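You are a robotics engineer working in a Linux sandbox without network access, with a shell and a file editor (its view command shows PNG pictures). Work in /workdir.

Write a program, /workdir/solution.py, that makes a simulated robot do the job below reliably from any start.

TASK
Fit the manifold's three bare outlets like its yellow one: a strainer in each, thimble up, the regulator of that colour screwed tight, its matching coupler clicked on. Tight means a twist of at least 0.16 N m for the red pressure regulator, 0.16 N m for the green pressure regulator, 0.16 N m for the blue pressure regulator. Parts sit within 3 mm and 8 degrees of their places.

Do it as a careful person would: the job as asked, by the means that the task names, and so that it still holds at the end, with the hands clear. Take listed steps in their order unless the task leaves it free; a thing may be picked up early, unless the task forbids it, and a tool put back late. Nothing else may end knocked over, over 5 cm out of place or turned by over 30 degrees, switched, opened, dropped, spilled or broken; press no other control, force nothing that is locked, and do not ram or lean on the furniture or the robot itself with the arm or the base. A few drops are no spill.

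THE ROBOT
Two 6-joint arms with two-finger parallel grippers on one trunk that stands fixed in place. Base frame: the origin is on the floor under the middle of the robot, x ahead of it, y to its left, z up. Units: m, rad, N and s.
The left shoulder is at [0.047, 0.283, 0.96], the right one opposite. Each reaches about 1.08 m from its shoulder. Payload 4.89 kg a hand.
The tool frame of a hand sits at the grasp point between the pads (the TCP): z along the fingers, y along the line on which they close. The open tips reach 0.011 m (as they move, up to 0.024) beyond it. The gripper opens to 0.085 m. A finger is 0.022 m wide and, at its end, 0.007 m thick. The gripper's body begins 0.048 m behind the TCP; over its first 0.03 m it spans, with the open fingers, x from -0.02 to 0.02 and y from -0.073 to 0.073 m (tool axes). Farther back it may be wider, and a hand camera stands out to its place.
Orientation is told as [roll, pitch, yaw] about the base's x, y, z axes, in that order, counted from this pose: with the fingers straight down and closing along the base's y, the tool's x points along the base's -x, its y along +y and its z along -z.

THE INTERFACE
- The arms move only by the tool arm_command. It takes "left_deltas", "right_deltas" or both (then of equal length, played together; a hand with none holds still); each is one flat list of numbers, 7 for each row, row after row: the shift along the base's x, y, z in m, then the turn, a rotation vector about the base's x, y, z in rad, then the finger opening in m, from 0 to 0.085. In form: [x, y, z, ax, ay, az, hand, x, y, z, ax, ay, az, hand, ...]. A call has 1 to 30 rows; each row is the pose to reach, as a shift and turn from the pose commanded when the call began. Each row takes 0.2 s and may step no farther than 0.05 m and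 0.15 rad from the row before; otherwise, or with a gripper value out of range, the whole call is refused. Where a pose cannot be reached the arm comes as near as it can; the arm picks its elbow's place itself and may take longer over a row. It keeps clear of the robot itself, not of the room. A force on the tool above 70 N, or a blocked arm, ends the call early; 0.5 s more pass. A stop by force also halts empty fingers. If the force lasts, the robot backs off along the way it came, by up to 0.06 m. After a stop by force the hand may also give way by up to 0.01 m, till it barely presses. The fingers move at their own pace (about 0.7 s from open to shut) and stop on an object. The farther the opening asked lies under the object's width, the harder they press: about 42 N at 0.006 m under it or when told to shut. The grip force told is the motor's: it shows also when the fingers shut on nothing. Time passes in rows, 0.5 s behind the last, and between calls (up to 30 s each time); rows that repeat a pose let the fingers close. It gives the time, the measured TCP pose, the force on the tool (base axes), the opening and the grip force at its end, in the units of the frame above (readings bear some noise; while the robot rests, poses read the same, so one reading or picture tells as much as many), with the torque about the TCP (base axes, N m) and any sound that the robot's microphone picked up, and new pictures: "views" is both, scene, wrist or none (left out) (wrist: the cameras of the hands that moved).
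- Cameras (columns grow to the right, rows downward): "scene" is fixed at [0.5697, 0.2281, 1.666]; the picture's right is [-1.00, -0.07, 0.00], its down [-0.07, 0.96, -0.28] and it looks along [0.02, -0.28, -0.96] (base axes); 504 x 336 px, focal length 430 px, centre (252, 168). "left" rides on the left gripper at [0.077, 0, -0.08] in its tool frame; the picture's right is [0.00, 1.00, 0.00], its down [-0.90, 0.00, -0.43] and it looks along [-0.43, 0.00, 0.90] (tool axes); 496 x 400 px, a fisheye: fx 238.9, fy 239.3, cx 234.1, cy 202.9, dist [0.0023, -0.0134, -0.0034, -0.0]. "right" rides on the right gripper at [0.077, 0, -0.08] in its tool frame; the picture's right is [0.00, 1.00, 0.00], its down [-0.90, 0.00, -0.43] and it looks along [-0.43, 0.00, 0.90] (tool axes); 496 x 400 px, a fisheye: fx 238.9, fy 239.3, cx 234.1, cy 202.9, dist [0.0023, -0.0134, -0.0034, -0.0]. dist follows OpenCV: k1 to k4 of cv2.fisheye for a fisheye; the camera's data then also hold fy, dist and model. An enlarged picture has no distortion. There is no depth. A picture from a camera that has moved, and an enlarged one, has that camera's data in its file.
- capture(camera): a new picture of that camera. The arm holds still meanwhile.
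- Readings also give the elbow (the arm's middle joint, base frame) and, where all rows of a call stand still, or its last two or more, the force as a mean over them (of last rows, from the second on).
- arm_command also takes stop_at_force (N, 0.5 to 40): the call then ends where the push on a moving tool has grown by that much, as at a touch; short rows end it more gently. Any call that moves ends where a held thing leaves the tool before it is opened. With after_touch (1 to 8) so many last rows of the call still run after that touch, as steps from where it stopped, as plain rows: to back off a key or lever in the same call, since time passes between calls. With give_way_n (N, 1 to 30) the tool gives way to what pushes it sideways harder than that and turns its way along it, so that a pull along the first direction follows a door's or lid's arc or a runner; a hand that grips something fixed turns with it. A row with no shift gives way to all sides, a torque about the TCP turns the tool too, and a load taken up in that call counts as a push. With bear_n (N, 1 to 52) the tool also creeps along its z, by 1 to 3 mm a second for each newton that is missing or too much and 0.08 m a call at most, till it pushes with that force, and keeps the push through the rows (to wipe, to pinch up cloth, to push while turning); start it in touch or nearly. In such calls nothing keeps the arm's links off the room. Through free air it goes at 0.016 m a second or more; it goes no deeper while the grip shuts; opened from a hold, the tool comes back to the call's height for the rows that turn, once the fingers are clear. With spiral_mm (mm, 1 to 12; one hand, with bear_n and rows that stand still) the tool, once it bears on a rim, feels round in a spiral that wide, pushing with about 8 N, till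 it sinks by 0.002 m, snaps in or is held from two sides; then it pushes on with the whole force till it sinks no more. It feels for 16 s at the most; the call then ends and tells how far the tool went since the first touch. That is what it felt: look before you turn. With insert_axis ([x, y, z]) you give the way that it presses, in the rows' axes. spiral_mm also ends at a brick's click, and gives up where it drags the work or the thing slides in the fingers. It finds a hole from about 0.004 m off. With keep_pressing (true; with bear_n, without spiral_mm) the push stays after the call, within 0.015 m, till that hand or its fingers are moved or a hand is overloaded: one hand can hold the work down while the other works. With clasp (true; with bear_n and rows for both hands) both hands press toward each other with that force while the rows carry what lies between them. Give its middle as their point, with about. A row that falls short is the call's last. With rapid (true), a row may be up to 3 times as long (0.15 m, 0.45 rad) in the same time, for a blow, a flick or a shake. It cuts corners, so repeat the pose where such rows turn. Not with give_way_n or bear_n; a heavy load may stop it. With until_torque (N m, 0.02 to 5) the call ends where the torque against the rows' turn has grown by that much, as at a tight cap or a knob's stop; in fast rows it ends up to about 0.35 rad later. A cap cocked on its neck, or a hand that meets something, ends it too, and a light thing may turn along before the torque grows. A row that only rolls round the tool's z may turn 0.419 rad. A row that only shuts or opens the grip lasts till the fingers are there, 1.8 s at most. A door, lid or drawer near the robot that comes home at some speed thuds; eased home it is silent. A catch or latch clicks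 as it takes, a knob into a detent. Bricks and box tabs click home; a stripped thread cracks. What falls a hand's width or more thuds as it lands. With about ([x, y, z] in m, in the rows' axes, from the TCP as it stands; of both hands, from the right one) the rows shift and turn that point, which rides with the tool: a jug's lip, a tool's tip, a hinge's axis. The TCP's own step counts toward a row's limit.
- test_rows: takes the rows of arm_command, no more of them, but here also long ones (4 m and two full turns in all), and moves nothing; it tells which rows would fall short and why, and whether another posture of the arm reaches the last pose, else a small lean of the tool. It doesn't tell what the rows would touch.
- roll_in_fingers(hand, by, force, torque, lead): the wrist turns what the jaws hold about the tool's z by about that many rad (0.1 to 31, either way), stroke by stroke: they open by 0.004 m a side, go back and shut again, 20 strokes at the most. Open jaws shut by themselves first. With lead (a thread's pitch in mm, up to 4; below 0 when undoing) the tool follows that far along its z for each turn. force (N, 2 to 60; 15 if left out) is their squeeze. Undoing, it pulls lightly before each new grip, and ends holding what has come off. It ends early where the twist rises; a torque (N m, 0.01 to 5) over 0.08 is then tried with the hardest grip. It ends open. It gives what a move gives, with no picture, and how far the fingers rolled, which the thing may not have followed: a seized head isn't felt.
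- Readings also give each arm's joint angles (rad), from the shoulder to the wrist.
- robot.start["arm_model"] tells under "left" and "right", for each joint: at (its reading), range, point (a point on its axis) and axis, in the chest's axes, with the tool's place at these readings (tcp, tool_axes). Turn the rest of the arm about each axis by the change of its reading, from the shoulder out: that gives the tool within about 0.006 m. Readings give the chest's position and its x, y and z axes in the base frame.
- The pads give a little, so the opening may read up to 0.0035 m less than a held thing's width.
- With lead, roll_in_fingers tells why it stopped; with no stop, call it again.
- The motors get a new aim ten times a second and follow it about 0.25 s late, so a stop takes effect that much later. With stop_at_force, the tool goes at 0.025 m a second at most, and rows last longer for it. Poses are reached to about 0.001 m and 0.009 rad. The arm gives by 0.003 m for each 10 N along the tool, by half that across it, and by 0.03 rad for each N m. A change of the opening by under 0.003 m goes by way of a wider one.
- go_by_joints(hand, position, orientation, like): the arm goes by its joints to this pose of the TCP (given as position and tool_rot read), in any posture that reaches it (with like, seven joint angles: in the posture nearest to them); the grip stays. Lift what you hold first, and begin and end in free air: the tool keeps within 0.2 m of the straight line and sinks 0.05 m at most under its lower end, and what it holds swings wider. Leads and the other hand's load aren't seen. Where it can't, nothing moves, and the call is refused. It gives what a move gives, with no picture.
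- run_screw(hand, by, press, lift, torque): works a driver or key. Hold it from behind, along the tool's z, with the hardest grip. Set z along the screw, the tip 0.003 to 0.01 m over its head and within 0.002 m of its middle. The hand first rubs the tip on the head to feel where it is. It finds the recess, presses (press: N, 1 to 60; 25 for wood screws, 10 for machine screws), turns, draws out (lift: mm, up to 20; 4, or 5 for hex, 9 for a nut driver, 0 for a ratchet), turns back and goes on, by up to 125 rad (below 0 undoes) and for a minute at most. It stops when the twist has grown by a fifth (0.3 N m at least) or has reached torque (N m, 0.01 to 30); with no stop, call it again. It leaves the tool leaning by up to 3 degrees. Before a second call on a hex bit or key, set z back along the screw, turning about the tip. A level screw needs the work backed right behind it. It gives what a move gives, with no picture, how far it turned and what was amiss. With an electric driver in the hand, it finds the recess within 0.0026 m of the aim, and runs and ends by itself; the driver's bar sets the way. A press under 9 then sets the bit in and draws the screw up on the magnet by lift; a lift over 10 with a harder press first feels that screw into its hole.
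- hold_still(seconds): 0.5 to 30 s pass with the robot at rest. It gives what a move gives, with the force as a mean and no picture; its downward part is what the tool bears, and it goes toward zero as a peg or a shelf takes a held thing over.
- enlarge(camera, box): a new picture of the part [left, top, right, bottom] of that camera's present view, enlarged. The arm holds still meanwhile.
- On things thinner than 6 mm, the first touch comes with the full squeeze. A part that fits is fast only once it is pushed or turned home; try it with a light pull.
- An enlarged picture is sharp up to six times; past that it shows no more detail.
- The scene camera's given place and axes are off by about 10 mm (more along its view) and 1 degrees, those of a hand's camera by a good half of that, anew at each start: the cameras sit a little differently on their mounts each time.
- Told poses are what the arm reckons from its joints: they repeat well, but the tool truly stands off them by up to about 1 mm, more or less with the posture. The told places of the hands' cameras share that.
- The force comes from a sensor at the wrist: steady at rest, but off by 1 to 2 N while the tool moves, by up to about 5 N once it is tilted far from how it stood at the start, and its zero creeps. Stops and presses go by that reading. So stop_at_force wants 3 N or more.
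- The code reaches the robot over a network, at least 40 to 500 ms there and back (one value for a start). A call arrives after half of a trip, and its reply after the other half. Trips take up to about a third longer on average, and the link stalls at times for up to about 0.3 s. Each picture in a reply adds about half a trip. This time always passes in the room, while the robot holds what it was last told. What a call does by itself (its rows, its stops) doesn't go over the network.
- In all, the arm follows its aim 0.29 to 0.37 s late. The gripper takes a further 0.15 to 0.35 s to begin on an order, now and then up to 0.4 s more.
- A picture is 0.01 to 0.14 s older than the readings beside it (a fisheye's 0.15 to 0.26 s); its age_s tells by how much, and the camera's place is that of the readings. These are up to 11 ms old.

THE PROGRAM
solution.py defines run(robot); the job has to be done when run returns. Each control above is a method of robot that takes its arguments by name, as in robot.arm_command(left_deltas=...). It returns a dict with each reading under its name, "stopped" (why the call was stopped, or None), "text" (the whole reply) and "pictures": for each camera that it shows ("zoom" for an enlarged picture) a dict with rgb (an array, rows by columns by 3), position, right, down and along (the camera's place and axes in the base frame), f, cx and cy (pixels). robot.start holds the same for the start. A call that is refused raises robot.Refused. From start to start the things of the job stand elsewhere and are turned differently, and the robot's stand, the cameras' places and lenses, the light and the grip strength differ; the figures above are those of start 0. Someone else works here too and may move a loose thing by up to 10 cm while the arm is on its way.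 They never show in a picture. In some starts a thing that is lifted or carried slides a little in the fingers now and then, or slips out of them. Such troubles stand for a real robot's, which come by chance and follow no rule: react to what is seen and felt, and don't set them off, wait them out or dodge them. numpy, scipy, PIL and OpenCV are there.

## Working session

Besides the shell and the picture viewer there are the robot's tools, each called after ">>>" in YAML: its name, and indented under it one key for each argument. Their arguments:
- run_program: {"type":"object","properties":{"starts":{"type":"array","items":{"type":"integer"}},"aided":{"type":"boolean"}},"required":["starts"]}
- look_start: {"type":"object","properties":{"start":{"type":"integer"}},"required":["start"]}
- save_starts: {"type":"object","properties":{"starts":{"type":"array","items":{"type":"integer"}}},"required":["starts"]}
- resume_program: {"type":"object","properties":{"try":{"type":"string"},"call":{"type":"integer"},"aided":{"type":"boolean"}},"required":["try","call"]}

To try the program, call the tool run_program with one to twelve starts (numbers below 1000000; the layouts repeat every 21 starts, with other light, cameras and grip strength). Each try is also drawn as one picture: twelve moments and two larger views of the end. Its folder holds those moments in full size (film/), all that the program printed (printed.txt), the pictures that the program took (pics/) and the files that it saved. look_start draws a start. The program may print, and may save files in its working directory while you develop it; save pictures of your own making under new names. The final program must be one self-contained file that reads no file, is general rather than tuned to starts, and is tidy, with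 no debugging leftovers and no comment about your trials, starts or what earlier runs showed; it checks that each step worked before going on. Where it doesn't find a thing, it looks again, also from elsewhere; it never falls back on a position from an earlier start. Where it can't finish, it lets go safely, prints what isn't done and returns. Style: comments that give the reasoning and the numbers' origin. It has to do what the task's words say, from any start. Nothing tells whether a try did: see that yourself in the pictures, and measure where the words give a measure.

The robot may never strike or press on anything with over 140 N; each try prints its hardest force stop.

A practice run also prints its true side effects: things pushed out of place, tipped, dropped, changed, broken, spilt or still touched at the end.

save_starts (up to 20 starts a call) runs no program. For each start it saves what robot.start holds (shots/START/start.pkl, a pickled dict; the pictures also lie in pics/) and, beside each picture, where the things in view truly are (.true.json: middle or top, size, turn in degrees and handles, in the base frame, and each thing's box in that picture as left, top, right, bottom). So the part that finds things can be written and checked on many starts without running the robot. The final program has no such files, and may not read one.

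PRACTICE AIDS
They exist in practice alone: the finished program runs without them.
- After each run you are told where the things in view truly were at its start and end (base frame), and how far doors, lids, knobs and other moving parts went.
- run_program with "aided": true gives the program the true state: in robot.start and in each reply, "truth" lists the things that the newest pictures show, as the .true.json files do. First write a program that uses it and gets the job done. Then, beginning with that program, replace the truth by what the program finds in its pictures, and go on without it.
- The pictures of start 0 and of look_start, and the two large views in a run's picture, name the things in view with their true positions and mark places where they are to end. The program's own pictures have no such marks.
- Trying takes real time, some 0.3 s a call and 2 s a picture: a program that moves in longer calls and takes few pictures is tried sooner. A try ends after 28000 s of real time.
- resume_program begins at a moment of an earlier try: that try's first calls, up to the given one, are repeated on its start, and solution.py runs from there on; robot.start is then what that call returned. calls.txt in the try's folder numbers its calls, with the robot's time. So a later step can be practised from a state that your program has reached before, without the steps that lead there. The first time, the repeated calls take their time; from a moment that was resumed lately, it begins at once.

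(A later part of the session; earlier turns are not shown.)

```bash
cd /workdir; ls; ls dev; ls runs; cat dev/p1_see.py
```

```text
dev
pics
runs
shots
solution.py
start0
base.py
base2.py
fit0.py
grip.py
mont.py
p1_see.py
t1.py
t2.py
t3.py
t4.py
t5.py
x_out.npy
002_start1
004_start0
005_start0
006_start0
007_start0
008_start0
009_start0
010_start0
011_start0
012_start0
013_start0
014_start0
"""Fit the manifold's three bare outlets like its yellow one.

The program finds the manifold, calibrates each hand camera on its outlets and
then sets the three strainers, screws down the three regulators and clicks on
the three couplers.  Every part is a body of revolution, so one matcher finds
it on the bench, in the fingers and in its seat.  Units: m, rad, N; the tables
of sizes are in mm.
"""
import itertools
from dataclasses import dataclass, replace

import cv2
import numpy as np
from scipy.optimize import least_squares
from scipy.spatial.transform import Rotation

MM = 0.001
UP = np.array([0.0, 0.0, 1.0])
COLOURS = ("red", "green", "blue")


# ------------------------------------------------------------------- shapes

class Shape:
    """A body of revolution, given by the corners (radius, height, marks) of its section.

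    Marks: "e", the corner shows as an edge; "w", the wall up to the next corner
    shows as an outline; "c", that wall has the part's colour.
    """

    def __init__(self, name, corners):
        self.name = name
        self.section = np.array([corner[:2] for corner in corners]) * MM
        self.marks = [corner[2] for corner in corners]
        self.radius, self.height = self.section.max(axis=0)
        self.walls = [i for i in range(len(corners) - 1)
                      if corners[i + 1][1] > corners[i][1]]
        painted = [self.section[i:i + 2, 1] for i in self.walls if "c" in self.marks[i]]
        self.paint_height = (np.min(painted) + np.max(painted)) / 2

    def contains(self, radius, height):
        inside = np.zeros(radius.shape, bool)
        for (r0, h0), (r1, h1) in zip(self.section, self.section[1:]):
            if h0 != h1:
                crossing = r0 + (height - h0) * (r1 - r0) / (h1 - h0)
                inside ^= ((h0 > height) != (h1 > height)) & (radius < crossing)
        return inside

    def contour(self, eye):
        """Points and tangents of the edges that an eye sees, all in the shape's frame."""
        def ring(radius, height, angles):
            return np.stack(np.broadcast_arrays(
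                radius * np.cos(angles), radius * np.sin(angles), height), axis=-1)

        points, tangents = [], []
        for i, (radius, height) in enumerate(self.section):
            if "e" in self.marks[i]:
                angles = np.arange(0, 2 * np.pi, 1.2 * MM / radius)
                points.append(ring(radius, height, angles))
                tangents.append(ring(1.0, 0.0, angles + np.pi / 2))
            if "w" in self.marks[i]:
                widening, rise = self.section[i + 1] - self.section[i]
                cosine = (radius + widening / rise * (eye[2] - height)) / np.hypot(*eye[:2])
                steps = np.arange(0.6 * MM, rise, 1.2 * MM) / rise
                for side in (-1, 1) if abs(cosine) < 1 else ():
                    angle = np.arctan2(eye[1], eye[0]) + side * np.arccos(cosine)
                    points.append(ring(radius + widening * steps, height + rise * steps, angle))
                    tangents.append(np.tile(ring(widening / rise, 1.0, angle), (len(steps), 1)))
        points, tangents = np.vstack(points), np.vstack(tangents)
        sight = unit(eye - points)[:, None] * np.geomspace(0.4 * MM, 80 * MM, 30)[:, None]
        sight += points[:, None]
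        hidden = self.contains(np.hypot(sight[..., 0], sight[..., 1]) + 0.02 * MM, sight[..., 2])
        seen = ~hidden.any(axis=1)
        return points[seen], tangents[seen]


# The sections were measured by triangulation in enlarged pictures, to about 0.1 mm.
STRAINER = Shape("strainer", [
    (0, 0, ""), (9.5, 0, "ewc"), (9.5, 6, "e"), (6.8, 6, "c"), (6.8, 7, "ew"), (6.8, 19, "w"),
    (4.6, 22, "e"), (0, 22, "")])
REGULATOR = Shape("regulator", [
    (0, 0, ""), (17.5, 0, "ew"), (17.5, 12.3, "e"), (16, 12.3, "ewc"), (16, 38, "ewc"),
    (11, 42.7, "e"), (10.5, 42.7, ""), (10.5, 45.2, ""), (7.95, 45.2, "w"), (7.95, 57, "e"),
    (7.95, 59, "ew"), (7.95, 61, ""), (6, 64.5, ""), (0, 64.5, "")])
COUPLER = Shape("coupler", [
    (0, 0, ""), (14, 0, "ewc"), (14, 20, "ec"), (13, 21, ""), (12, 21, "ew"), (12, 28.6, "ew"),
    (5.7, 33.6, "w"), (5.7, 43, "w"), (4.8, 48.7, "e"), (3.5, 48.7, "e"), (0, 48.7, "")])
# An outlet's height counts from its rim: coloured collar, threaded spigot, counterbore.
OUTLET = Shape("outlet", [
    (0, -21.2, ""), (18, -21.2, "ewc"), (18, -12.3, "e"), (13, -12.3, "ew"), (13, 0, "e"),
    (10, 0, "e"), (10, -5.2, ""), (5.85, -5.2, "e"), (0, -5.2, "")])

OUTLET_SPACING = 72 * MM
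RIM_OVER_BENCH = 67 * MM
USUAL_BENCH = 0.72      # a workbench's height: it only aims the first look, then it is measured


@dataclass(eq=False)
class Body:
    """A shape somewhere: foot is the middle of its base, axis points to its top."""
    shape: Shape
    colour: str
    foot: np.ndarray
    axis: np.ndarray
    score: float = 0.0

    def at(self, height):
        return self.foot + height * self.axis

    def frame(self):
        # Any direction that no resting part points along will do to fix the turn about the axis.
        across = unit(np.cross(self.axis, [0.6, 0.48, 0.64]))
        return np.column_stack([across, np.cross(self.axis, across), self.axis])

    def upright(self):
        return self.axis[2] > 0.9


def unit(vectors):
    return vectors / np.linalg.norm(vectors, axis=-1, keepdims=True)


def level(heading):
    return np.array([np.cos(heading), np.sin(heading), 0.0])


def turn(vector):
    return Rotation.from_rotvec(vector).as_matrix()


def apart(a, b):
    """The distance of two points as seen from above."""
    return float(np.hypot(a[0] - b[0], a[1] - b[1]))


def resting(body, bench, middle, heading, rise):
    """The body on the bench, its coloured middle over a point and its axis `rise` above level."""
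    axis = np.cos(rise) * level(heading) + np.sin(rise) * UP
    foot = np.array([middle[0], middle[1], 0.0]) - body.shape.paint_height * axis
    foot[2] = bench + np.max(body.shape.section @ [np.cos(rise), -np.sin(rise)])
    return replace(body, foot=foot, axis=axis)


# ----------------------------------------------------------------- pictures

WOOD = np.array([1.16, 1.0, 0.84])      # the bench's red, green and blue in neutral light
ROOM = np.array([1.09, 1.0, 0.90])      # the same for bench and floor together


def gains_for(pixels, wanted):
    """Channel gains that take a camera's colour cast out, from pixels of a known colour."""
    pixels = pixels.reshape(-1, 3).astype(float)
    pixels = pixels[(pixels.min(axis=1) > 45) & (pixels.max(axis=1) < 235)]
    if len(pixels) < 100:
        return np.ones(3)
    return wanted / np.median(pixels / pixels[:, 1:2], axis=0)


class View:
    """A picture and its camera; mount is the camera's offset and turn from its told place."""

    def __init__(self, picture, mount=np.zeros(6), gains=None):
        self.picture = picture
        self.place(mount)
        self.focal = np.array([picture["f"], picture.get("fy", picture["f"])])
        self.centre = np.array([picture["cx"], picture["cy"]])
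        self.fisheye = picture.get("model") == "fisheye"
        self.size = np.array(picture["rgb"].shape[1::-1])
        self.balance(gains_for(picture["rgb"], ROOM) if gains is None else gains)

    def place(self, mount):
        told = np.column_stack([self.picture[key] for key in ("right", "down", "along")])
        self.eye = self.picture["position"] + told @ mount[:3]
        self.axes = told @ turn(mount[3:])

    def balance(self, gains):
        """Sets the picture's colours right and tells, from 0 to 1, where each paint is."""
        self.rgb = cv2.GaussianBlur((self.picture["rgb"] * gains).astype(np.float32), (0, 0), 0.8)
        r, g, b = cv2.split(self.rgb + 6)       # the 6 keeps the grain of black from counting

        def excess(high, low, start, full):
            return np.clip(((high - low) / (high + low) - start) / (full - start), 0, 1)

        # Each ramp starts past what wood and grey reach and ends at the paint in shadow.
        yellow = excess(g, b, 0.19, 0.32)
        self.paint = {"red": excess(r, g, 0.13, 0.24),
                      "green": excess(g, np.maximum(r, b), 0.015, 0.09),
                      "blue": excess(b, r, 0.07, 0.19),
                      "yellow": yellow * (1 - excess(r, g, 0.16, 0.24)) * (r > g)}

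    def bend(self, angle):
        return angle * np.polyval([*self.picture["dist"][::-1], 1.0], angle ** 2)

    def project(self, points):
        local = (points - self.eye) @ self.axes
        if self.fisheye:
            off = np.maximum(np.hypot(local[..., 0], local[..., 1]), 1e-9)
            stretch = self.bend(np.minimum(np.arctan2(off, local[..., 2]), 1.6)) / off
        else:
            stretch = 1 / np.maximum(local[..., 2], 1e-3)
        return self.centre + self.focal * local[..., :2] * stretch[..., None]

    def point_at(self, pixel, height):
        """Where a pixel's ray meets a level plane; None if it runs too flat to tell."""
        plane = (np.asarray(pixel) - self.centre) / self.focal
        if self.fisheye:
            angles = np.linspace(0, 1.5, 150)
            bent = max(np.hypot(*plane), 1e-9)
            plane = plane / bent * np.tan(np.interp(bent, self.bend(angles), angles))
        ray = unit(self.axes @ [*plane, 1.0])
        return self.eye + ray * (height - self.eye[2]) / ray[2] if ray[2] < -0.3 else None

    def scale(self, point):
        """Pixels to the metre at a point."""
        side = unit(np.cross(point - self.eye, self.axes[:, 1]))
        return np.linalg.norm(self.project(point + side * MM) - self.project(point)) / MM

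    def shows(self, pixels):
        return ((pixels > 2) & (pixels < self.size - 2)).all(axis=-1)

    def silhouette(self, body, corner, size):
        """A window of the picture with 1 where the body shows and 2 where its colour does."""
        shape, frame = body.shape, body.frame()
        angles = np.linspace(0, 2 * np.pi, 32, endpoint=False)
        circle = np.column_stack([np.cos(angles), np.sin(angles)]) @ frame[:, :2].T
        rings = self.project(body.foot + shape.section[:, 0, None, None] * circle
                             + shape.section[:, 1, None, None] * body.axis)
        rings = np.round((np.clip(rings, -4000, 4000) - corner - 0.5) * 16).astype(np.int32)
        eye_height = (self.eye - body.foot) @ body.axis
        canvas = np.zeros(size[::-1], np.uint8)
        for i in sorted(shape.walls, key=lambda i: -abs(shape.section[i:i + 2, 1].mean() - eye_height)):
            hull = cv2.convexHull(rings[i:i + 2].reshape(-1, 2))
            cv2.fillConvexPoly(canvas, hull, 2 if "c" in shape.marks[i] else 1, shift=4)
        return canvas


def sample(image, pixels):
    """An image's values at a two-dimensional array of pixels; 0 outside of it."""
    pixels = (pixels - 0.5).astype(np.float32)
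    return cv2.remap(image, pixels[..., 0], pixels[..., 1], cv2.INTER_LINEAR)


def widen(mask, pixels):
    side = 2 * int(round(pixels)) + 1
    return cv2.dilate(mask.astype(np.uint8), cv2.getStructuringElement(cv2.MORPH_ELLIPSE, (side, side)))


def match_colour(view, body, span, paint=None):
    """Slides a body level by up to `span` to where its colour fits best; scores 0 to 1."""
    paint = view.paint[body.colour] if paint is None else paint
    middle = body.at(body.shape.paint_height)
    pixel, scale = view.project(middle), view.scale(middle)
    if not view.shows(pixel):
        return replace(body, score=0.0)
    half, slack = int(scale * (body.shape.radius + 18 * MM)), int(scale * span) + 1
    corner = np.round(pixel).astype(int) - half
    drawn = view.silhouette(body, corner, (2 * half, 2 * half))
    wanted = (drawn == 2).astype(np.float32)
    judged = np.maximum(widen(wanted, 3 * MM * scale), drawn > 0).astype(np.float32)
    shift = np.float32([[1, 0, slack - corner[0]], [0, 1, slack - corner[1]]])
    window = cv2.warpAffine(paint, shift, (2 * (half + slack),) * 2, flags=cv2.INTER_NEAREST)
    common = cv2.matchTemplate(window, wanted, cv2.TM_CCORR)
    energy = cv2.matchTemplate(window ** 2, judged, cv2.TM_CCORR)
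    area = wanted.sum() + 1
    likeness = common / np.sqrt(area * (np.maximum(energy, 0) + 0.03 * area))
    _, score, _, best = cv2.minMaxLoc(likeness)
    moved = view.point_at(pixel + best - slack, middle[2])
    if moved is None:
        return replace(body, score=0.0)
    return replace(body, foot=body.foot + moved - middle, score=score)


class Trace:
    """The picture's edges that lie within `span` of a body's contour."""

    def __init__(self, view, body, span, usable=None):
        frame = body.frame()
        points, tangents = body.shape.contour((view.eye - body.foot) @ frame)
        placed = body.foot + points @ frame.T
        pixels = view.project(placed)
        along = view.project(placed + 0.1 * MM * tangents @ frame.T) - pixels + 1e-9
        keep = view.shows(pixels) & (True if usable is None else usable(placed))
        self.view, self.scale = view, view.scale(body.at(body.shape.paint_height))
        self.tried = max(int(keep.sum()), len(keep) // 2)
        keep[0] |= not keep.any()
        points, pixels, normals = points[keep], pixels[keep], unit(along[keep, ::-1] * [-1, 1])

        reach = np.ceil(max(2.0, span * self.scale))
        steps = np.arange(-reach - 1, reach + 1.1, 0.5)
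        colours = sample(view.rgb, pixels[:, None] + normals[:, None] * steps[:, None])
        slope = np.linalg.norm(colours[:, 2:] - colours[:, :-2], axis=2)
        before, here, after = slope[:, :-2], slope[:, 1:-1], slope[:, 2:]
        steps = steps[2:-2]
        # An edge has to stand out from the grain, which is about 2 grey levels a pixel.
        peaks = (here >= before) & (here > after) & (here > 3.0)
        best = np.argmax(peaks * here * np.exp(-0.5 * (steps / reach) ** 2), axis=1)
        rows = np.arange(len(best))
        bulge = np.minimum(before - 2 * here + after, -1e-6)
        offsets = steps[best] + 0.25 * ((before - after) / bulge)[rows, best]
        found = peaks[rows, best]
        self.points, self.normals = points[found], normals[found]
        self.edges = (pixels + normals * offsets[:, None])[found]

    def misses(self, body):
        """How far the body's contour lies from the edges, in mm."""
        pixels = self.view.project(body.foot + self.points @ body.frame().T)
        return ((pixels - self.edges) * self.normals).sum(axis=1) / self.scale / MM

    def support(self, body):
        """The share of the contour that has an edge right on it."""
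        near = max(0.3, 0.8 / self.scale / MM)
        return np.count_nonzero(np.abs(self.misses(body)) < near) / self.tried


def match_edges(view, build, spreads, usable=None):
    """Fits build(x), a body with x = 0 as first guess, to the edges; spreads is x's prior doubt."""
    x, spreads = np.zeros(len(spreads)), np.asarray(spreads)
    for span in (1.6, 1.0, 0.6):
        trace = Trace(view, build(x), span * MM, usable)
        x = least_squares(lambda x: np.r_[trace.misses(build(x)), 0.3 * x / spreads], x,
                          loss="cauchy", f_scale=span / 4, x_scale=spreads, max_nfev=8).x
    return replace(build(x), score=trace.support(build(x)))


def match_place(view, body, doubt_up=0.01 * MM):
    """Edge fit of a body's place alone; its height stays unless that is in doubt too."""
    return match_edges(view, lambda x: replace(body, foot=body.foot + x), [5 * MM, 5 * MM, doubt_up])


def find_manifold(view, bench):
    """The best row of a yellow stack and three coloured collars: score, its outlets, its heading."""
    step, corner = 4 * MM, np.array([0.1, -1.0])
    grid = corner + step * np.mgrid[:275, :500].transpose(1, 2, 0)

    def from_above(image, height, blur):
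        pixels = view.project(np.dstack([grid, np.full(grid.shape[:2], bench + height)]))
        return cv2.GaussianBlur(sample(image, pixels), (0, 0), blur / step)

    collar = RIM_OVER_BENCH + OUTLET.paint_height
    # A collar fills a quarter or more of the spot round its axis; more than that adds nothing.
    collars = {colour: np.minimum(from_above(view.paint[colour], collar, 11 * MM) * 4, 1)
               for colour in COLOURS}
    stack = np.prod([from_above(view.paint["yellow"], collar + rise, 9 * MM)
                     for rise in (0, 0.03, 0.06)], axis=0) ** (1 / 3)
    red, _, blue = cv2.split(view.rgb + 6)
    grey = np.clip(1.5 - np.abs(np.log(red / blue)) / 0.18, 0, 1)
    pipe = from_above(grey, collar / 2, 6 * MM)

    cells = np.argwhere(stack > 0.15)[:, None]
    if not 0 < len(cells) < 20000:
        return 0.0, [], 0.0
    headings = np.radians(np.arange(0, 360, 1.5))
    way = np.column_stack([np.cos(headings), np.sin(headings)]) * OUTLET_SPACING / step

    def along(image, places):
        return sample(image, (cells + places * way)[..., ::-1] + 0.5)

    common = np.sqrt(along(stack, 0)) * (0.2 + sum(along(pipe, n) for n in (0.5, 1.5, 2.5)) / 3)
    best = (0.0, [], 0.0)
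    for order in itertools.permutations(COLOURS):
        score = common * np.prod([along(collars[colour], n + 1) for n, colour in enumerate(order)], axis=0)
        cell, heading = np.unravel_index(score.argmax(), score.shape)
        if score.max() > best[0]:
            places = corner + step * (cells[cell] + np.arange(4)[:, None] * way[heading])
            outlets = [Body(OUTLET, colour, np.array([*place, bench + RIM_OVER_BENCH]), UP)
                       for colour, place in zip(("yellow", *order), places)]
            best = (float(score.max()), outlets, headings[heading])
    return best
```

```bash
cd /workdir; cat dev/base2.py; cat dev/t5.py; cat dev/mont.py
```

```text
import numpy as np, cv2, pickle
from scipy.spatial.transform import Rotation as Rot
R0 = np.diag([-1.0, 1.0, -1.0])
def Rz(a): return Rot.from_euler('z', a).as_matrix()
def Rt(yaw, tilt=0): return Rz(yaw) @ Rot.from_euler('y', -tilt).as_matrix() @ R0
def project(pic, P):
    d = np.asarray(P, float) - pic['position']
    x, y, z = d @ pic['right'], d @ pic['down'], d @ pic['along']
    if pic.get('model') == 'fisheye':
        r = np.hypot(x, y); th = np.arctan2(r, z); k = pic['dist']
        td = th * (1 + k[0] * th**2 + k[1] * th**4 + k[2] * th**6 + k[3] * th**8)
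        s = td / np.maximum(r, 1e-12)
        return np.stack([pic['cx'] + pic['f'] * x * s, pic['cy'] + pic['fy'] * y * s], -1)
    return np.stack([pic['cx'] + pic['f'] * x / z, pic['cy'] + pic.get('fy', pic['f']) * y / z], -1)
class H:
    def __init__(s, robot, h):
        s.r = robot; s.h = h; s.last = robot.start; s.w = min(0.085, robot.start[h + '_width'])
    def pose(s):
        return np.array(s.last[s.h + '_position']), Rot.from_euler('xyz', s.last[s.h + '_tool_rot']).as_matrix() @ R0
    def call(s, name, **kw):
        o = getattr(s.r, name)(**kw)
        if s.h + '_position' in o: s.last = o
        return o
    def rows(s, rows, **kw):
        return s.call('arm_command', **{s.h + '_deltas': [float(x) for r in rows for x in r]}, **kw)
    def move(s, p=None, R=None, w=None, step=0.04, turn=0.14, hold=0, **kw):
        p0, R_0 = s.pose()
        p = p0 if p is None else np.array(p, float); R = R_0 if R is None else R
        if w is not None: s.w = w
        y0, y1 = (np.arctan2(-M[0, 1], M[1, 1]) for M in (R_0, R))
        S0, S1 = Rz(-y0) @ R_0, Rz(-y1) @ R; sv = Rot.from_matrix(S1 @ S0.T).as_rotvec()
        at = lambda t: (p0 + (p - p0) * t, Rz(y0 + (y1 - y0) * t) @ Rot.from_rotvec(sv * t).as_matrix() @ S0)
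        n = max(1, int(np.ceil(max(np.linalg.norm(p - p0) / step, (abs(y1 - y0) + np.linalg.norm(sv)) / turn))))
        if n + hold > 30 or abs(y1 - y0) > 2.8:
            s.move(*at(0.5), w, step, turn); return s.move(p, R, w, step, turn, hold, **kw)
        rows = []
        for i in list(range(1, n + 1)) + [n] * hold:
            q, Q = at(i / n); rows.append([*(q - p0), *Rot.from_matrix(Q @ R_0.T).as_rotvec(), s.w])
        return s.rows(rows, **kw)
    def zoom(s, name, P, rad):
        p, R = s.pose(); pic = dict(f=238.9, fy=239.3, cx=234.1, cy=202.9, dist=[0.0023, -0.0134, -0.0034, 0], model='fisheye')
        pic['position'] = p + R @ [0.077, 0, -0.08]
        pic['right'] = R @ [0, 1, 0]; pic['down'] = R @ [-0.9026, 0, -0.4305]; pic['along'] = R @ [-0.4305, 0, 0.9026]
        u, v = project(pic, P); half = 239 * rad / np.linalg.norm(np.array(P) - pic['position'])
        box = [max(0, u - half), max(0, v - half), min(496, u + half), min(400, v + half)]
        z = s.r.enlarge(camera=s.h, box=[float(x) for x in box])['pictures']['zoom']
        return s.save(name, z)
    def save(s, name, z):
        z['tool'] = s.pose(); z['joints'] = s.last[s.h + '_joint angles']; z['width'] = s.last[s.h + '_width']
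        pickle.dump(z, open(name + '.pkl', 'wb')); cv2.imwrite(name + '.png', z['rgb'][:, :, ::-1]); return z
    def show(s, tag=''):
        o = s.last; h = s.h
        print(tag, 't', o['time_s'], 'p', o[h + '_position'], 'r', o[h + '_tool_rot'], 'F', o.get(h + '_mean force', o[h + '_force']), 'T', o[h + '_wrist_torque'], 'w', o[h + '_width'], o[h + '_finger_force'], o['stopped'],
              [l for l in o['text'].split('\n') if not l.startswith(('left', 'right', 'chest', 'time_s'))])
    def truth(s, name, near):
        o = s.r.capture(camera=s.h); s.save('w_%d' % int(s.last['time_s']), o['pictures'][s.h])
        T = [t for t in o['truth'] if t['name'] == name]
        t = min(T, key=lambda t: np.linalg.norm(np.array(t['centre'][:2]) - near[:2])); print('truth', t['name'], t['centre'], t['yaw'], t['tilt'])
        return np.array(t['centre'])
    def settle(s, p, R, off=(0.003, 0.003, 0.004), n=3, show=False):
        off = np.array(off); p = np.array(p); rv0 = np.array([0.015, 0.015, 0.015])
        for k in range(n):
            q, Q = s.pose(); d = p - q; rv = Rot.from_matrix(R @ Q.T).as_rotvec()
            if show: print('   err', np.round(d * 1000, 1), np.round(rv * 1000))
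            if np.linalg.norm(d[:2]) < 0.00025 and np.linalg.norm(rv) < 0.004 and not show: break
            s.rows([[*(d + off), *(rv + rv0), s.w]] * 2 + [[*d, *rv, s.w]] * 2)
from p1_see import *
import pickle,time
np.set_printoptions(suppress=True,linewidth=170,precision=3)
res={}
t=time.time()
for s in range(61):
    d=pickle.load(open(f'../shots/{s}/start.pkl','rb'))
    res[s]=[find_manifold(View(d['pictures'][c]),0.72) for c in ('scene','left','right')]
print(time.time()-t)
for l in range(21):
    best=[max(res[s],key=lambda r:r[0]) for s in range(l,61,21)]
    ref=np.median([b[1][2].foot[:2] for b in best],axis=0)
    out=[]
    for s in range(l,61,21):
        out.append(' '.join('%.2f%s'%(r[0],'' if r[1] and apart(r[1][2].foot,ref)<0.04 and [o.colour for o in r[1]][1:]==list(COLOURS) else '!') for r in res[s]))
    print(l,ref,np.round(np.degrees([b[2] for b in best])),' | '.join(out))
import sys,cv2,numpy as np
def mont(ims,cols,size=496,out='/workdir/pics/m.png',labels=None):
    T=[]
    for k,i in enumerate(ims):
        if isinstance(i,str):
            lab=i.split('/')[-1]; i=cv2.imread(i)
        else: lab=labels[k] if labels else ''
        s=size/max(i.shape[:2]); i=cv2.resize(i,None,fx=s,fy=s,interpolation=cv2.INTER_AREA if s<1 else cv2.INTER_CUBIC)
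        t=np.zeros((size,size,3),np.uint8); t[:i.shape[0],:i.shape[1]]=i[:size,:size]
        cv2.putText(t,lab,(3,14),0,0.45,(0,255,255),1); T.append(t)
    while len(T)%cols: T.append(np.zeros_like(T[0]))
    cv2.imwrite(out,np.vstack([np.hstack(T[i:i+cols]) for i in range(0,len(T),cols)]))
if __name__=='__main__':
    mont(sys.argv[3:],int(sys.argv[1]),int(sys.argv[2]))
```

View /workdir/start0/pics/000_scene.png

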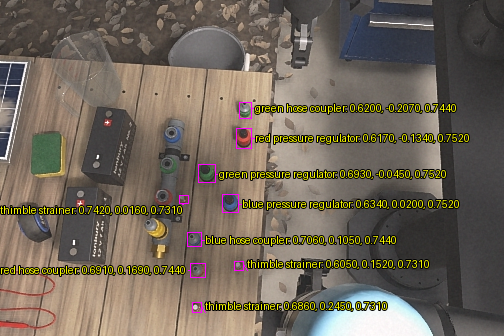

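```bash
cd /workdir; cat dev/t3.py; cat dev/fit0.py | head -120; ls runs/006_start0 runs/007_start0 runs/008_start0 runs/011_start0 shots/3 shots/3/pics; cat shots/3/pics/*scene*.true.json | head -c 2500
```

```text
from fit0 import *
np.set_printoptions(suppress=True,linewidth=150)
D6='/workdir/runs/006_start0/'
m=np.load('x_out.npy')[:6]
def side(v,p,rad=0.025,h0=-0.008,h1=0.072,sc=8000):
    # rectify onto the plane through the axis that faces the camera
    q=corr(v,m); d=q['position']-p; d[2]=0; d/=np.linalg.norm(d); e=np.cross([0,0,1],d)
    a=np.arange(-rad,rad,1/sc); z=np.arange(h1,h0,-1/sc); A,Z=np.meshgrid(a,z)
    uv=project(q,p+A[...,None]*e+Z[...,None]*np.array([0,0,1.])).astype(np.float32)-0.5
    return cv2.remap(v['rgb'],uv[...,0],uv[...,1],cv2.INTER_CUBIC)[:,:,::-1].copy()
out=[]
def run(V,p0,prof,rings,segs,tie,K=3):
    prof=np.array(prof,float)/1000
    ur=sorted(set(prof[:,0])-{0}); uh=sorted(set(prof[:,1]))
    x0=np.r_[p0,ur,uh]
    def unpack(x):
        R=dict(zip(ur,x[2:])); R[0]=0; Hh=dict(zip(uh,x[2+len(ur):]))
        return m,[(np.array([(R[r],Hh[h]) for r,h in prof]),np.array([x[0],x[1],tie]),rings,segs)]
    W=[1e-6]
    prior=lambda x:(x[2:]-x0[2:])/W[0]
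    x=fit(V,x0,unpack,[1.0],prior,K=K); W[0]=0.003
    x=fit(V,x,unpack,[1.5,1.0,1.0,0.7,0.5,0.3],prior)
    _,B=unpack(x); print(B[0][1],np.round(B[0][0]*1000,2).tolist())
    out.extend(draw(v,m,B) for v in V[-3:]+V[:1])
run([load('s%d'%i,D6) for i in range(5)],[0.605,0.152],[(0,0),(9.5,0),(9.5,5),(6.5,5),(6.5,19),(4.5,22),(0,22)],[1,2,3,5],[1,3,4],0.72)
run([load('c%d'%i,D6) for i in range(5)],[0.691,0.169],[(0,0),(14,0),(14,21),(13,22),(11.5,22),(11.5,30),(6,35),(5.5,35),(5.5,38),(6.1,38),(5.6,43),(6.2,43),(5.2,49),(3.6,49),(0,49)],[1,2,3,4,5,12,13],[1,4,5,9,11],0.72)
run([load('r%d'%i) for i in range(4)],[0.617,-0.134],[(0,0),(17.5,0),(17.5,12),(15.5,12),(15.5,39),(11,44),(9.5,44),(9.5,47),(8,47),(8,58),(8,59.5),(8,62),(6,64.5),(0,64.5)],[1,2,3,4,6,7,9,10],[1,3,4,6,8,10],0.72)
mont(out,4,380)
import sys; sys.path.insert(0,'/workdir/dev')
from base import *
from mont import mont
from scipy.ndimage import map_coordinates
from scipy.optimize import least_squares
D='/workdir/runs/005_start0/'
def load(n,D=D): return pickle.load(open(D+n+'.pkl','rb'))
def corr(pic,m):
    A=np.array([pic['right'],pic['down'],pic['along']]).T
    B=A@Rot.from_rotvec(m[3:]).as_matrix()
    q=dict(pic); q['position']=pic['position']+A@m[:3]; q['right'],q['down'],q['along']=B.T
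    return q
def inside(poly,r,h):
    c=np.zeros(r.shape,bool)
    for (r0,h0),(r1,h1) in zip(poly,np.roll(poly,-1,0)):
        if h0!=h1: c^=((h0>h)!=(h1>h))&(r<r0+(h-h0)*(r1-r0)/(h1-h0))
    return c
def samples(poly,p,C,rings,segs,n=72):
    """rows: (i,j,t,phi)"""
    c=C-p; d=np.hypot(c[0],c[1]); pc=np.arctan2(c[1],c[0]); S=[]
    for i in rings:
        for ph in np.arange(n)*2*np.pi/n: S.append((i,i,0,ph))
    for i in segs:
        (r0,h0),(r1,h1)=poly[i],poly[i+1]; s=(r1-r0)/(h1-h0); k=(r0+s*(c[2]-h0))/d
        if abs(k)<1:
            for sg in (-1,1):
                for t in np.linspace(0.15,0.85,max(2,int(abs(h1-h0)/0.001))): S.append((i,i+1,t,pc+sg*np.arccos(k)))
    S=np.array(S); P=pts(poly,S,np.zeros(3))
    u=c-P; u/=np.linalg.norm(u,axis=1)[:,None]
    Q=P[:,None]+u[:,None]*np.geomspace(0.0004,0.09,40)[None,:,None]
    vis=~inside(poly,np.hypot(Q[...,0],Q[...,1])+2e-5,Q[...,2]).any(1)
    return S[vis]
def pts(poly,S,p):
    i,j=S[:,0].astype(int),S[:,1].astype(int); rh=poly[i]+(poly[j]-poly[i])*S[:,2:3]
    return p+np.stack([rh[:,0]*np.cos(S[:,3]),rh[:,0]*np.sin(S[:,3]),rh[:,1]],1)
def normals(pic,poly,S,p):
    S2=S.copy(); ring=S[:,0]==S[:,1]; S2[ring,3]+=0.01; S2[~ring,2]+=0.01
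    a=project(pic,pts(poly,S,p)); t=project(pic,pts(poly,S2,p))-a; t/=np.linalg.norm(t,axis=1)[:,None]
    return a,np.stack([-t[:,1],t[:,0]],1)
def search(img,a,n,k):
    s=np.arange(-k-1,k+1.01,0.5); Q=a[:,None]+n[:,None]*s[None,:,None]-0.5
    v=cv2.remap(img,Q[...,0].astype(np.float32),Q[...,1].astype(np.float32),cv2.INTER_LINEAR,borderMode=cv2.BORDER_REPLICATE)
    g=np.linalg.norm(v[:,2:]-v[:,:-2],axis=2); s=s[1:-1]
    w=g*np.exp(-0.5*(s/k)**2); w[:,0]=w[:,-1]=0; pk=np.zeros_like(g,bool); pk[:,1:-1]=(g[:,1:-1]>=g[:,2:])&(g[:,1:-1]>=g[:,:-2])
    j=np.clip(np.argmax(w*pk,1),1,len(s)-2); i=np.arange(len(a)); l,m,r=g[i,j-1],g[i,j],g[i,j+1]
    off=s[j]+0.5*np.clip(0.5*(l-r)/np.minimum(l-2*m+r,-1e-6),-1,1)
    ok=pk[i,j]&(m>2.0)&(a>3).all(1)&(a<np.array(img.shape[1::-1])-3).all(1)
    return a+n*off[:,None],ok,m
def snap(img,a,n,K):
    gx=cv2.Sobel(img,cv2.CV_32F,1,0)/8; gy=cv2.Sobel(img,cv2.CV_32F,0,1)/8
    K=int(K); pad=K+2; tot=np.zeros((2*K+1,2*K+1),np.float32); H,W=img.shape[:2]
    gx=np.pad(gx,((pad,pad),(pad,pad),(0,0))); gy=np.pad(gy,((pad,pad),(pad,pad),(0,0)))
    for (u,v),m in zip(np.floor(a).astype(int),n):
        if 0<=u<W and 0<=v<H:
            sl=(slice(v+2,v+2*K+3),slice(u+2,u+2*K+3))
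            g=np.linalg.norm(gx[sl]*m[0]+gy[sl]*m[1],axis=2); tot+=g/(g+4)
    j,i=np.unravel_index(tot.argmax(),tot.shape); return np.array([i-K,j-K])
def fit(views,x0,unpack,ks,prior=None,K=0):
    """unpack(x)-> mount, list of (poly,p,rings,segs)"""
    x=np.array(x0,float); imgs=[cv2.GaussianBlur(v['rgb'].astype(np.float32),(0,0),0.8) for v in views]
    for k in ks:
        m,B=unpack(x); obs=[]
        for vi,v in enumerate(views):
            q=corr(v,m)
            for bi,(poly,p,rings,segs) in enumerate(B):
                S=samples(poly,p,q['position'],rings,segs); a,n=normals(q,poly,S,p)
                sc=q['f']/((p-q['position'])@q['along'])
                if K: a=a+snap(cv2.GaussianBlur(imgs[vi],(0,0),max(0.5,0.25e-3*sc)),a,n,K*1e-3*sc)
                e,ok,g=search(imgs[vi],a,n,max(2,k*1e-3*sc))
                if ok.sum(): obs.append((vi,bi,S[ok],e[ok],n[ok],sc))
        def res(x):
            m,B=unpack(x); Q=[corr(v,m) for v in views]
            r=[((project(Q[vi],pts(B[bi][0],S,B[bi][1]))-e)*n).sum(1)/sc*1000 for vi,bi,S,e,n,sc in obs]
            return np.concatenate(r+([prior(x)] if prior else []))
        o=least_squares(res,x,loss='cauchy',f_scale=max(0.1,k/4),x_scale=1e-3,max_nfev=12); x=o.x
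        print(k,len(o.fun),'med',np.round(np.median(abs(o.fun)),3))
    return x
def draw(v,m,B,up=1.5):
    q=corr(v,m); im=cv2.resize(v['rgb'][:,:,::-1],None,fx=up,fy=up,interpolation=cv2.INTER_CUBIC)
    for poly,p,rings,segs in B:
        for u in project(q,pts(poly,samples(poly,p,q['position'],rings,segs,48),p)):
            if abs(u).max()<2000: cv2.circle(im,tuple(int(x) for x in u*up),1,(0,255,255),-1)
    return im
def ray(pic,u,v):
    d=pic['right']*(u-pic['cx'])/pic['f']+pic['down']*(v-pic['cy'])/pic['f']+pic['along']; return d/np.linalg.norm(d)
def tri(obs):
    A=np.zeros((3,3)); b=np.zeros(3)
    for pic,u,v in obs:
        d=ray(pic,u,v); M=np.eye(3)-np.outer(d,d); A+=M; b+=M@pic['position']
    return np.linalg.solve(A,b)
runs/006_start0:
c0.pkl
c0.png
c1.pkl
c1.png
c2.pkl
c2.png
c3.pkl
c3.png
c4.pkl
c4.png
calls.txt
film
film.png
g0.pkl
g0.png
g1.pkl
g1.png
g2.pkl
g2.png
g3.pkl
g3.png
g4.pkl
g4.png
g5.pkl
g5.png
g6.pkl
g6.png
g7.pkl
g7.png
g8.pkl
g8.png
m0.pkl
m0.png
m1.pkl
m1.png
m2.pkl
m2.png
m3.pkl
m3.png
m4.pkl
m4.png
m5.pkl
m5.png
m6.pkl
m6.png
m7.pkl
m7.png
m8.pkl
m8.png
pics
printed.txt
r0.pkl
r0.png
r1.pkl
r1.png
r2.pkl
r2.png
r3.pkl
r3.png
r4.pkl
r4.png
s0.pkl
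s0.png
s1.pkl
s1.png
s2.pkl
s2.png
s3.pkl
s3.png
s4.pkl
s4.png
solution.py
y0.pkl
y0.png
y1.pkl
y1.png

runs/007_start0:
calls.txt
film
film.png
held.pkl
held.png
in.pkl
in.png
over.pkl
over.png
pics
pre.pkl
pre.png
printed.txt
solution.py
w_35.pkl
w_35.png
w_56.pkl
w_56.png
w_6.pkl
w_6.png
w_7.pkl
w_7.png

runs/008_start0:
calls.txt
film
film.png
held.pkl
held.png
in.pkl
in.png
over.pkl
over.png
pics
printed.txt
seated.pkl
seated.png
solution.py
w_103.pkl
w_103.png
w_60.pkl
w_60.png
w_62.pkl
w_62.png
w_91.pkl
w_91.png

runs/011_start0:
calls.txt
film
film.png
held.pkl
held.png
in.pkl
in.png
over.pkl
over.png
pics
printed.txt
seated.pkl
seated.png
solution.py
w_259.pkl
w_259.png
w_260.pkl
w_260.png
w_308.pkl
w_308.png
w_325.pkl
w_325.png
y0.pkl
y0.png

shots/3:
pics
start.pkl

shots/3/pics:
000_left.json
000_left.png
000_left.true.json
000_right.json
000_right.png
000_right.true.json
000_scene.json
000_scene.png
000_scene.true.json
{"time_s": 0.0, "things": [{"name": "thimble strainer", "centre": [0.698, -0.187, 0.731], "size": [0.019, 0.019, 0.022], "yaw": -93.0, "tilt": 0, "foot_top_z": [0.72, 0.742], "box": [158, 211, 166, 218]}, {"name": "thimble strainer", "centre": [0.638, 0.118, 0.731], "size": [0.019, 0.019, 0.022], "yaw": 112.0, "tilt": 0, "foot_top_z": [0.72, 0.742], "box": [279, 235, 287, 243]}, {"name": "thimble strainer", "centre": [0.656, -0.214, 0.731], "size": [0.019, 0.019, 0.022], "yaw": -130.0, "tilt": 0, "foot_top_z": [0.72, 0.742], "box": [156, 192, 164, 200]}, {"name": "red pressure regulator", "centre": [0.605, -0.145, 0.752], "size": [0.035, 0.035, 0.064], "yaw": -133.0, "tilt": 0, "foot_top_z": [0.72, 0.785], "box": [185, 179, 200, 196]}, {"name": "red hose coupler", "centre": [0.763, 0.241, 0.744], "size": [0.028, 0.028, 0.049], "yaw": 130.0, "tilt":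 0, "foot_top_z": [0.72, 0.769], "box": [307, 303, 321, 316]}, {"name": "green pressure regulator", "centre": [0.586, -0.028, 0.752], "size": [0.035, 0.035, 0.064], "yaw": -71.0, "tilt": 0, "foot_top_z": [0.72, 0.785], "box": [230, 189, 244, 206]}, {"name": "green hose coupler", "centre": [0.585, -0.232, 0.744], "size": [0.028, 0.028, 0.049], "yaw": -35.0, "tilt": 0, "foot_top_z": [0.72, 0.769], "box": [160, 162, 172, 175]}, {"name": "blue pressure regulator", "centre": [0.764, -0.09, 0.752], "size": [0.035, 0.035, 0.064], "yaw": -12.0, "tilt": 0, "foot_top_z": [0.72, 0.785], "box": [176, 246, 193, 262]}, {"name": "blue hose coupler", "centre": [0.679, -0.064, 0.744], "size": [0.028, 0.028, 0.049], "yaw": -50.0, "tilt": 0, "foot_top_z": [0.72, 0.769], "box": [203, 220, 215, 232]}, {"name": "sealed battery No. 1", "centre": [0.88, 0.05, 0.77], "size": [0.151, 0.065, 0.1], "yaw": -86.0, "tilt": 0, "foot_top_z": [0.72, 0.82], "box": [176, 300, 254, 336]}]}
```

```bash
cd /workdir; python3 dev/mont.py 4 380 runs/006_start0/{m0,m3,m6,g0,s0,s2,c0,c2}.png runs/007_start0/{held,over,in}.png runs/008_start0/held.png runs/008_start0/{over,seated}.png runs/011_start0/{held,seated}.png
```

```text
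(no output)
```

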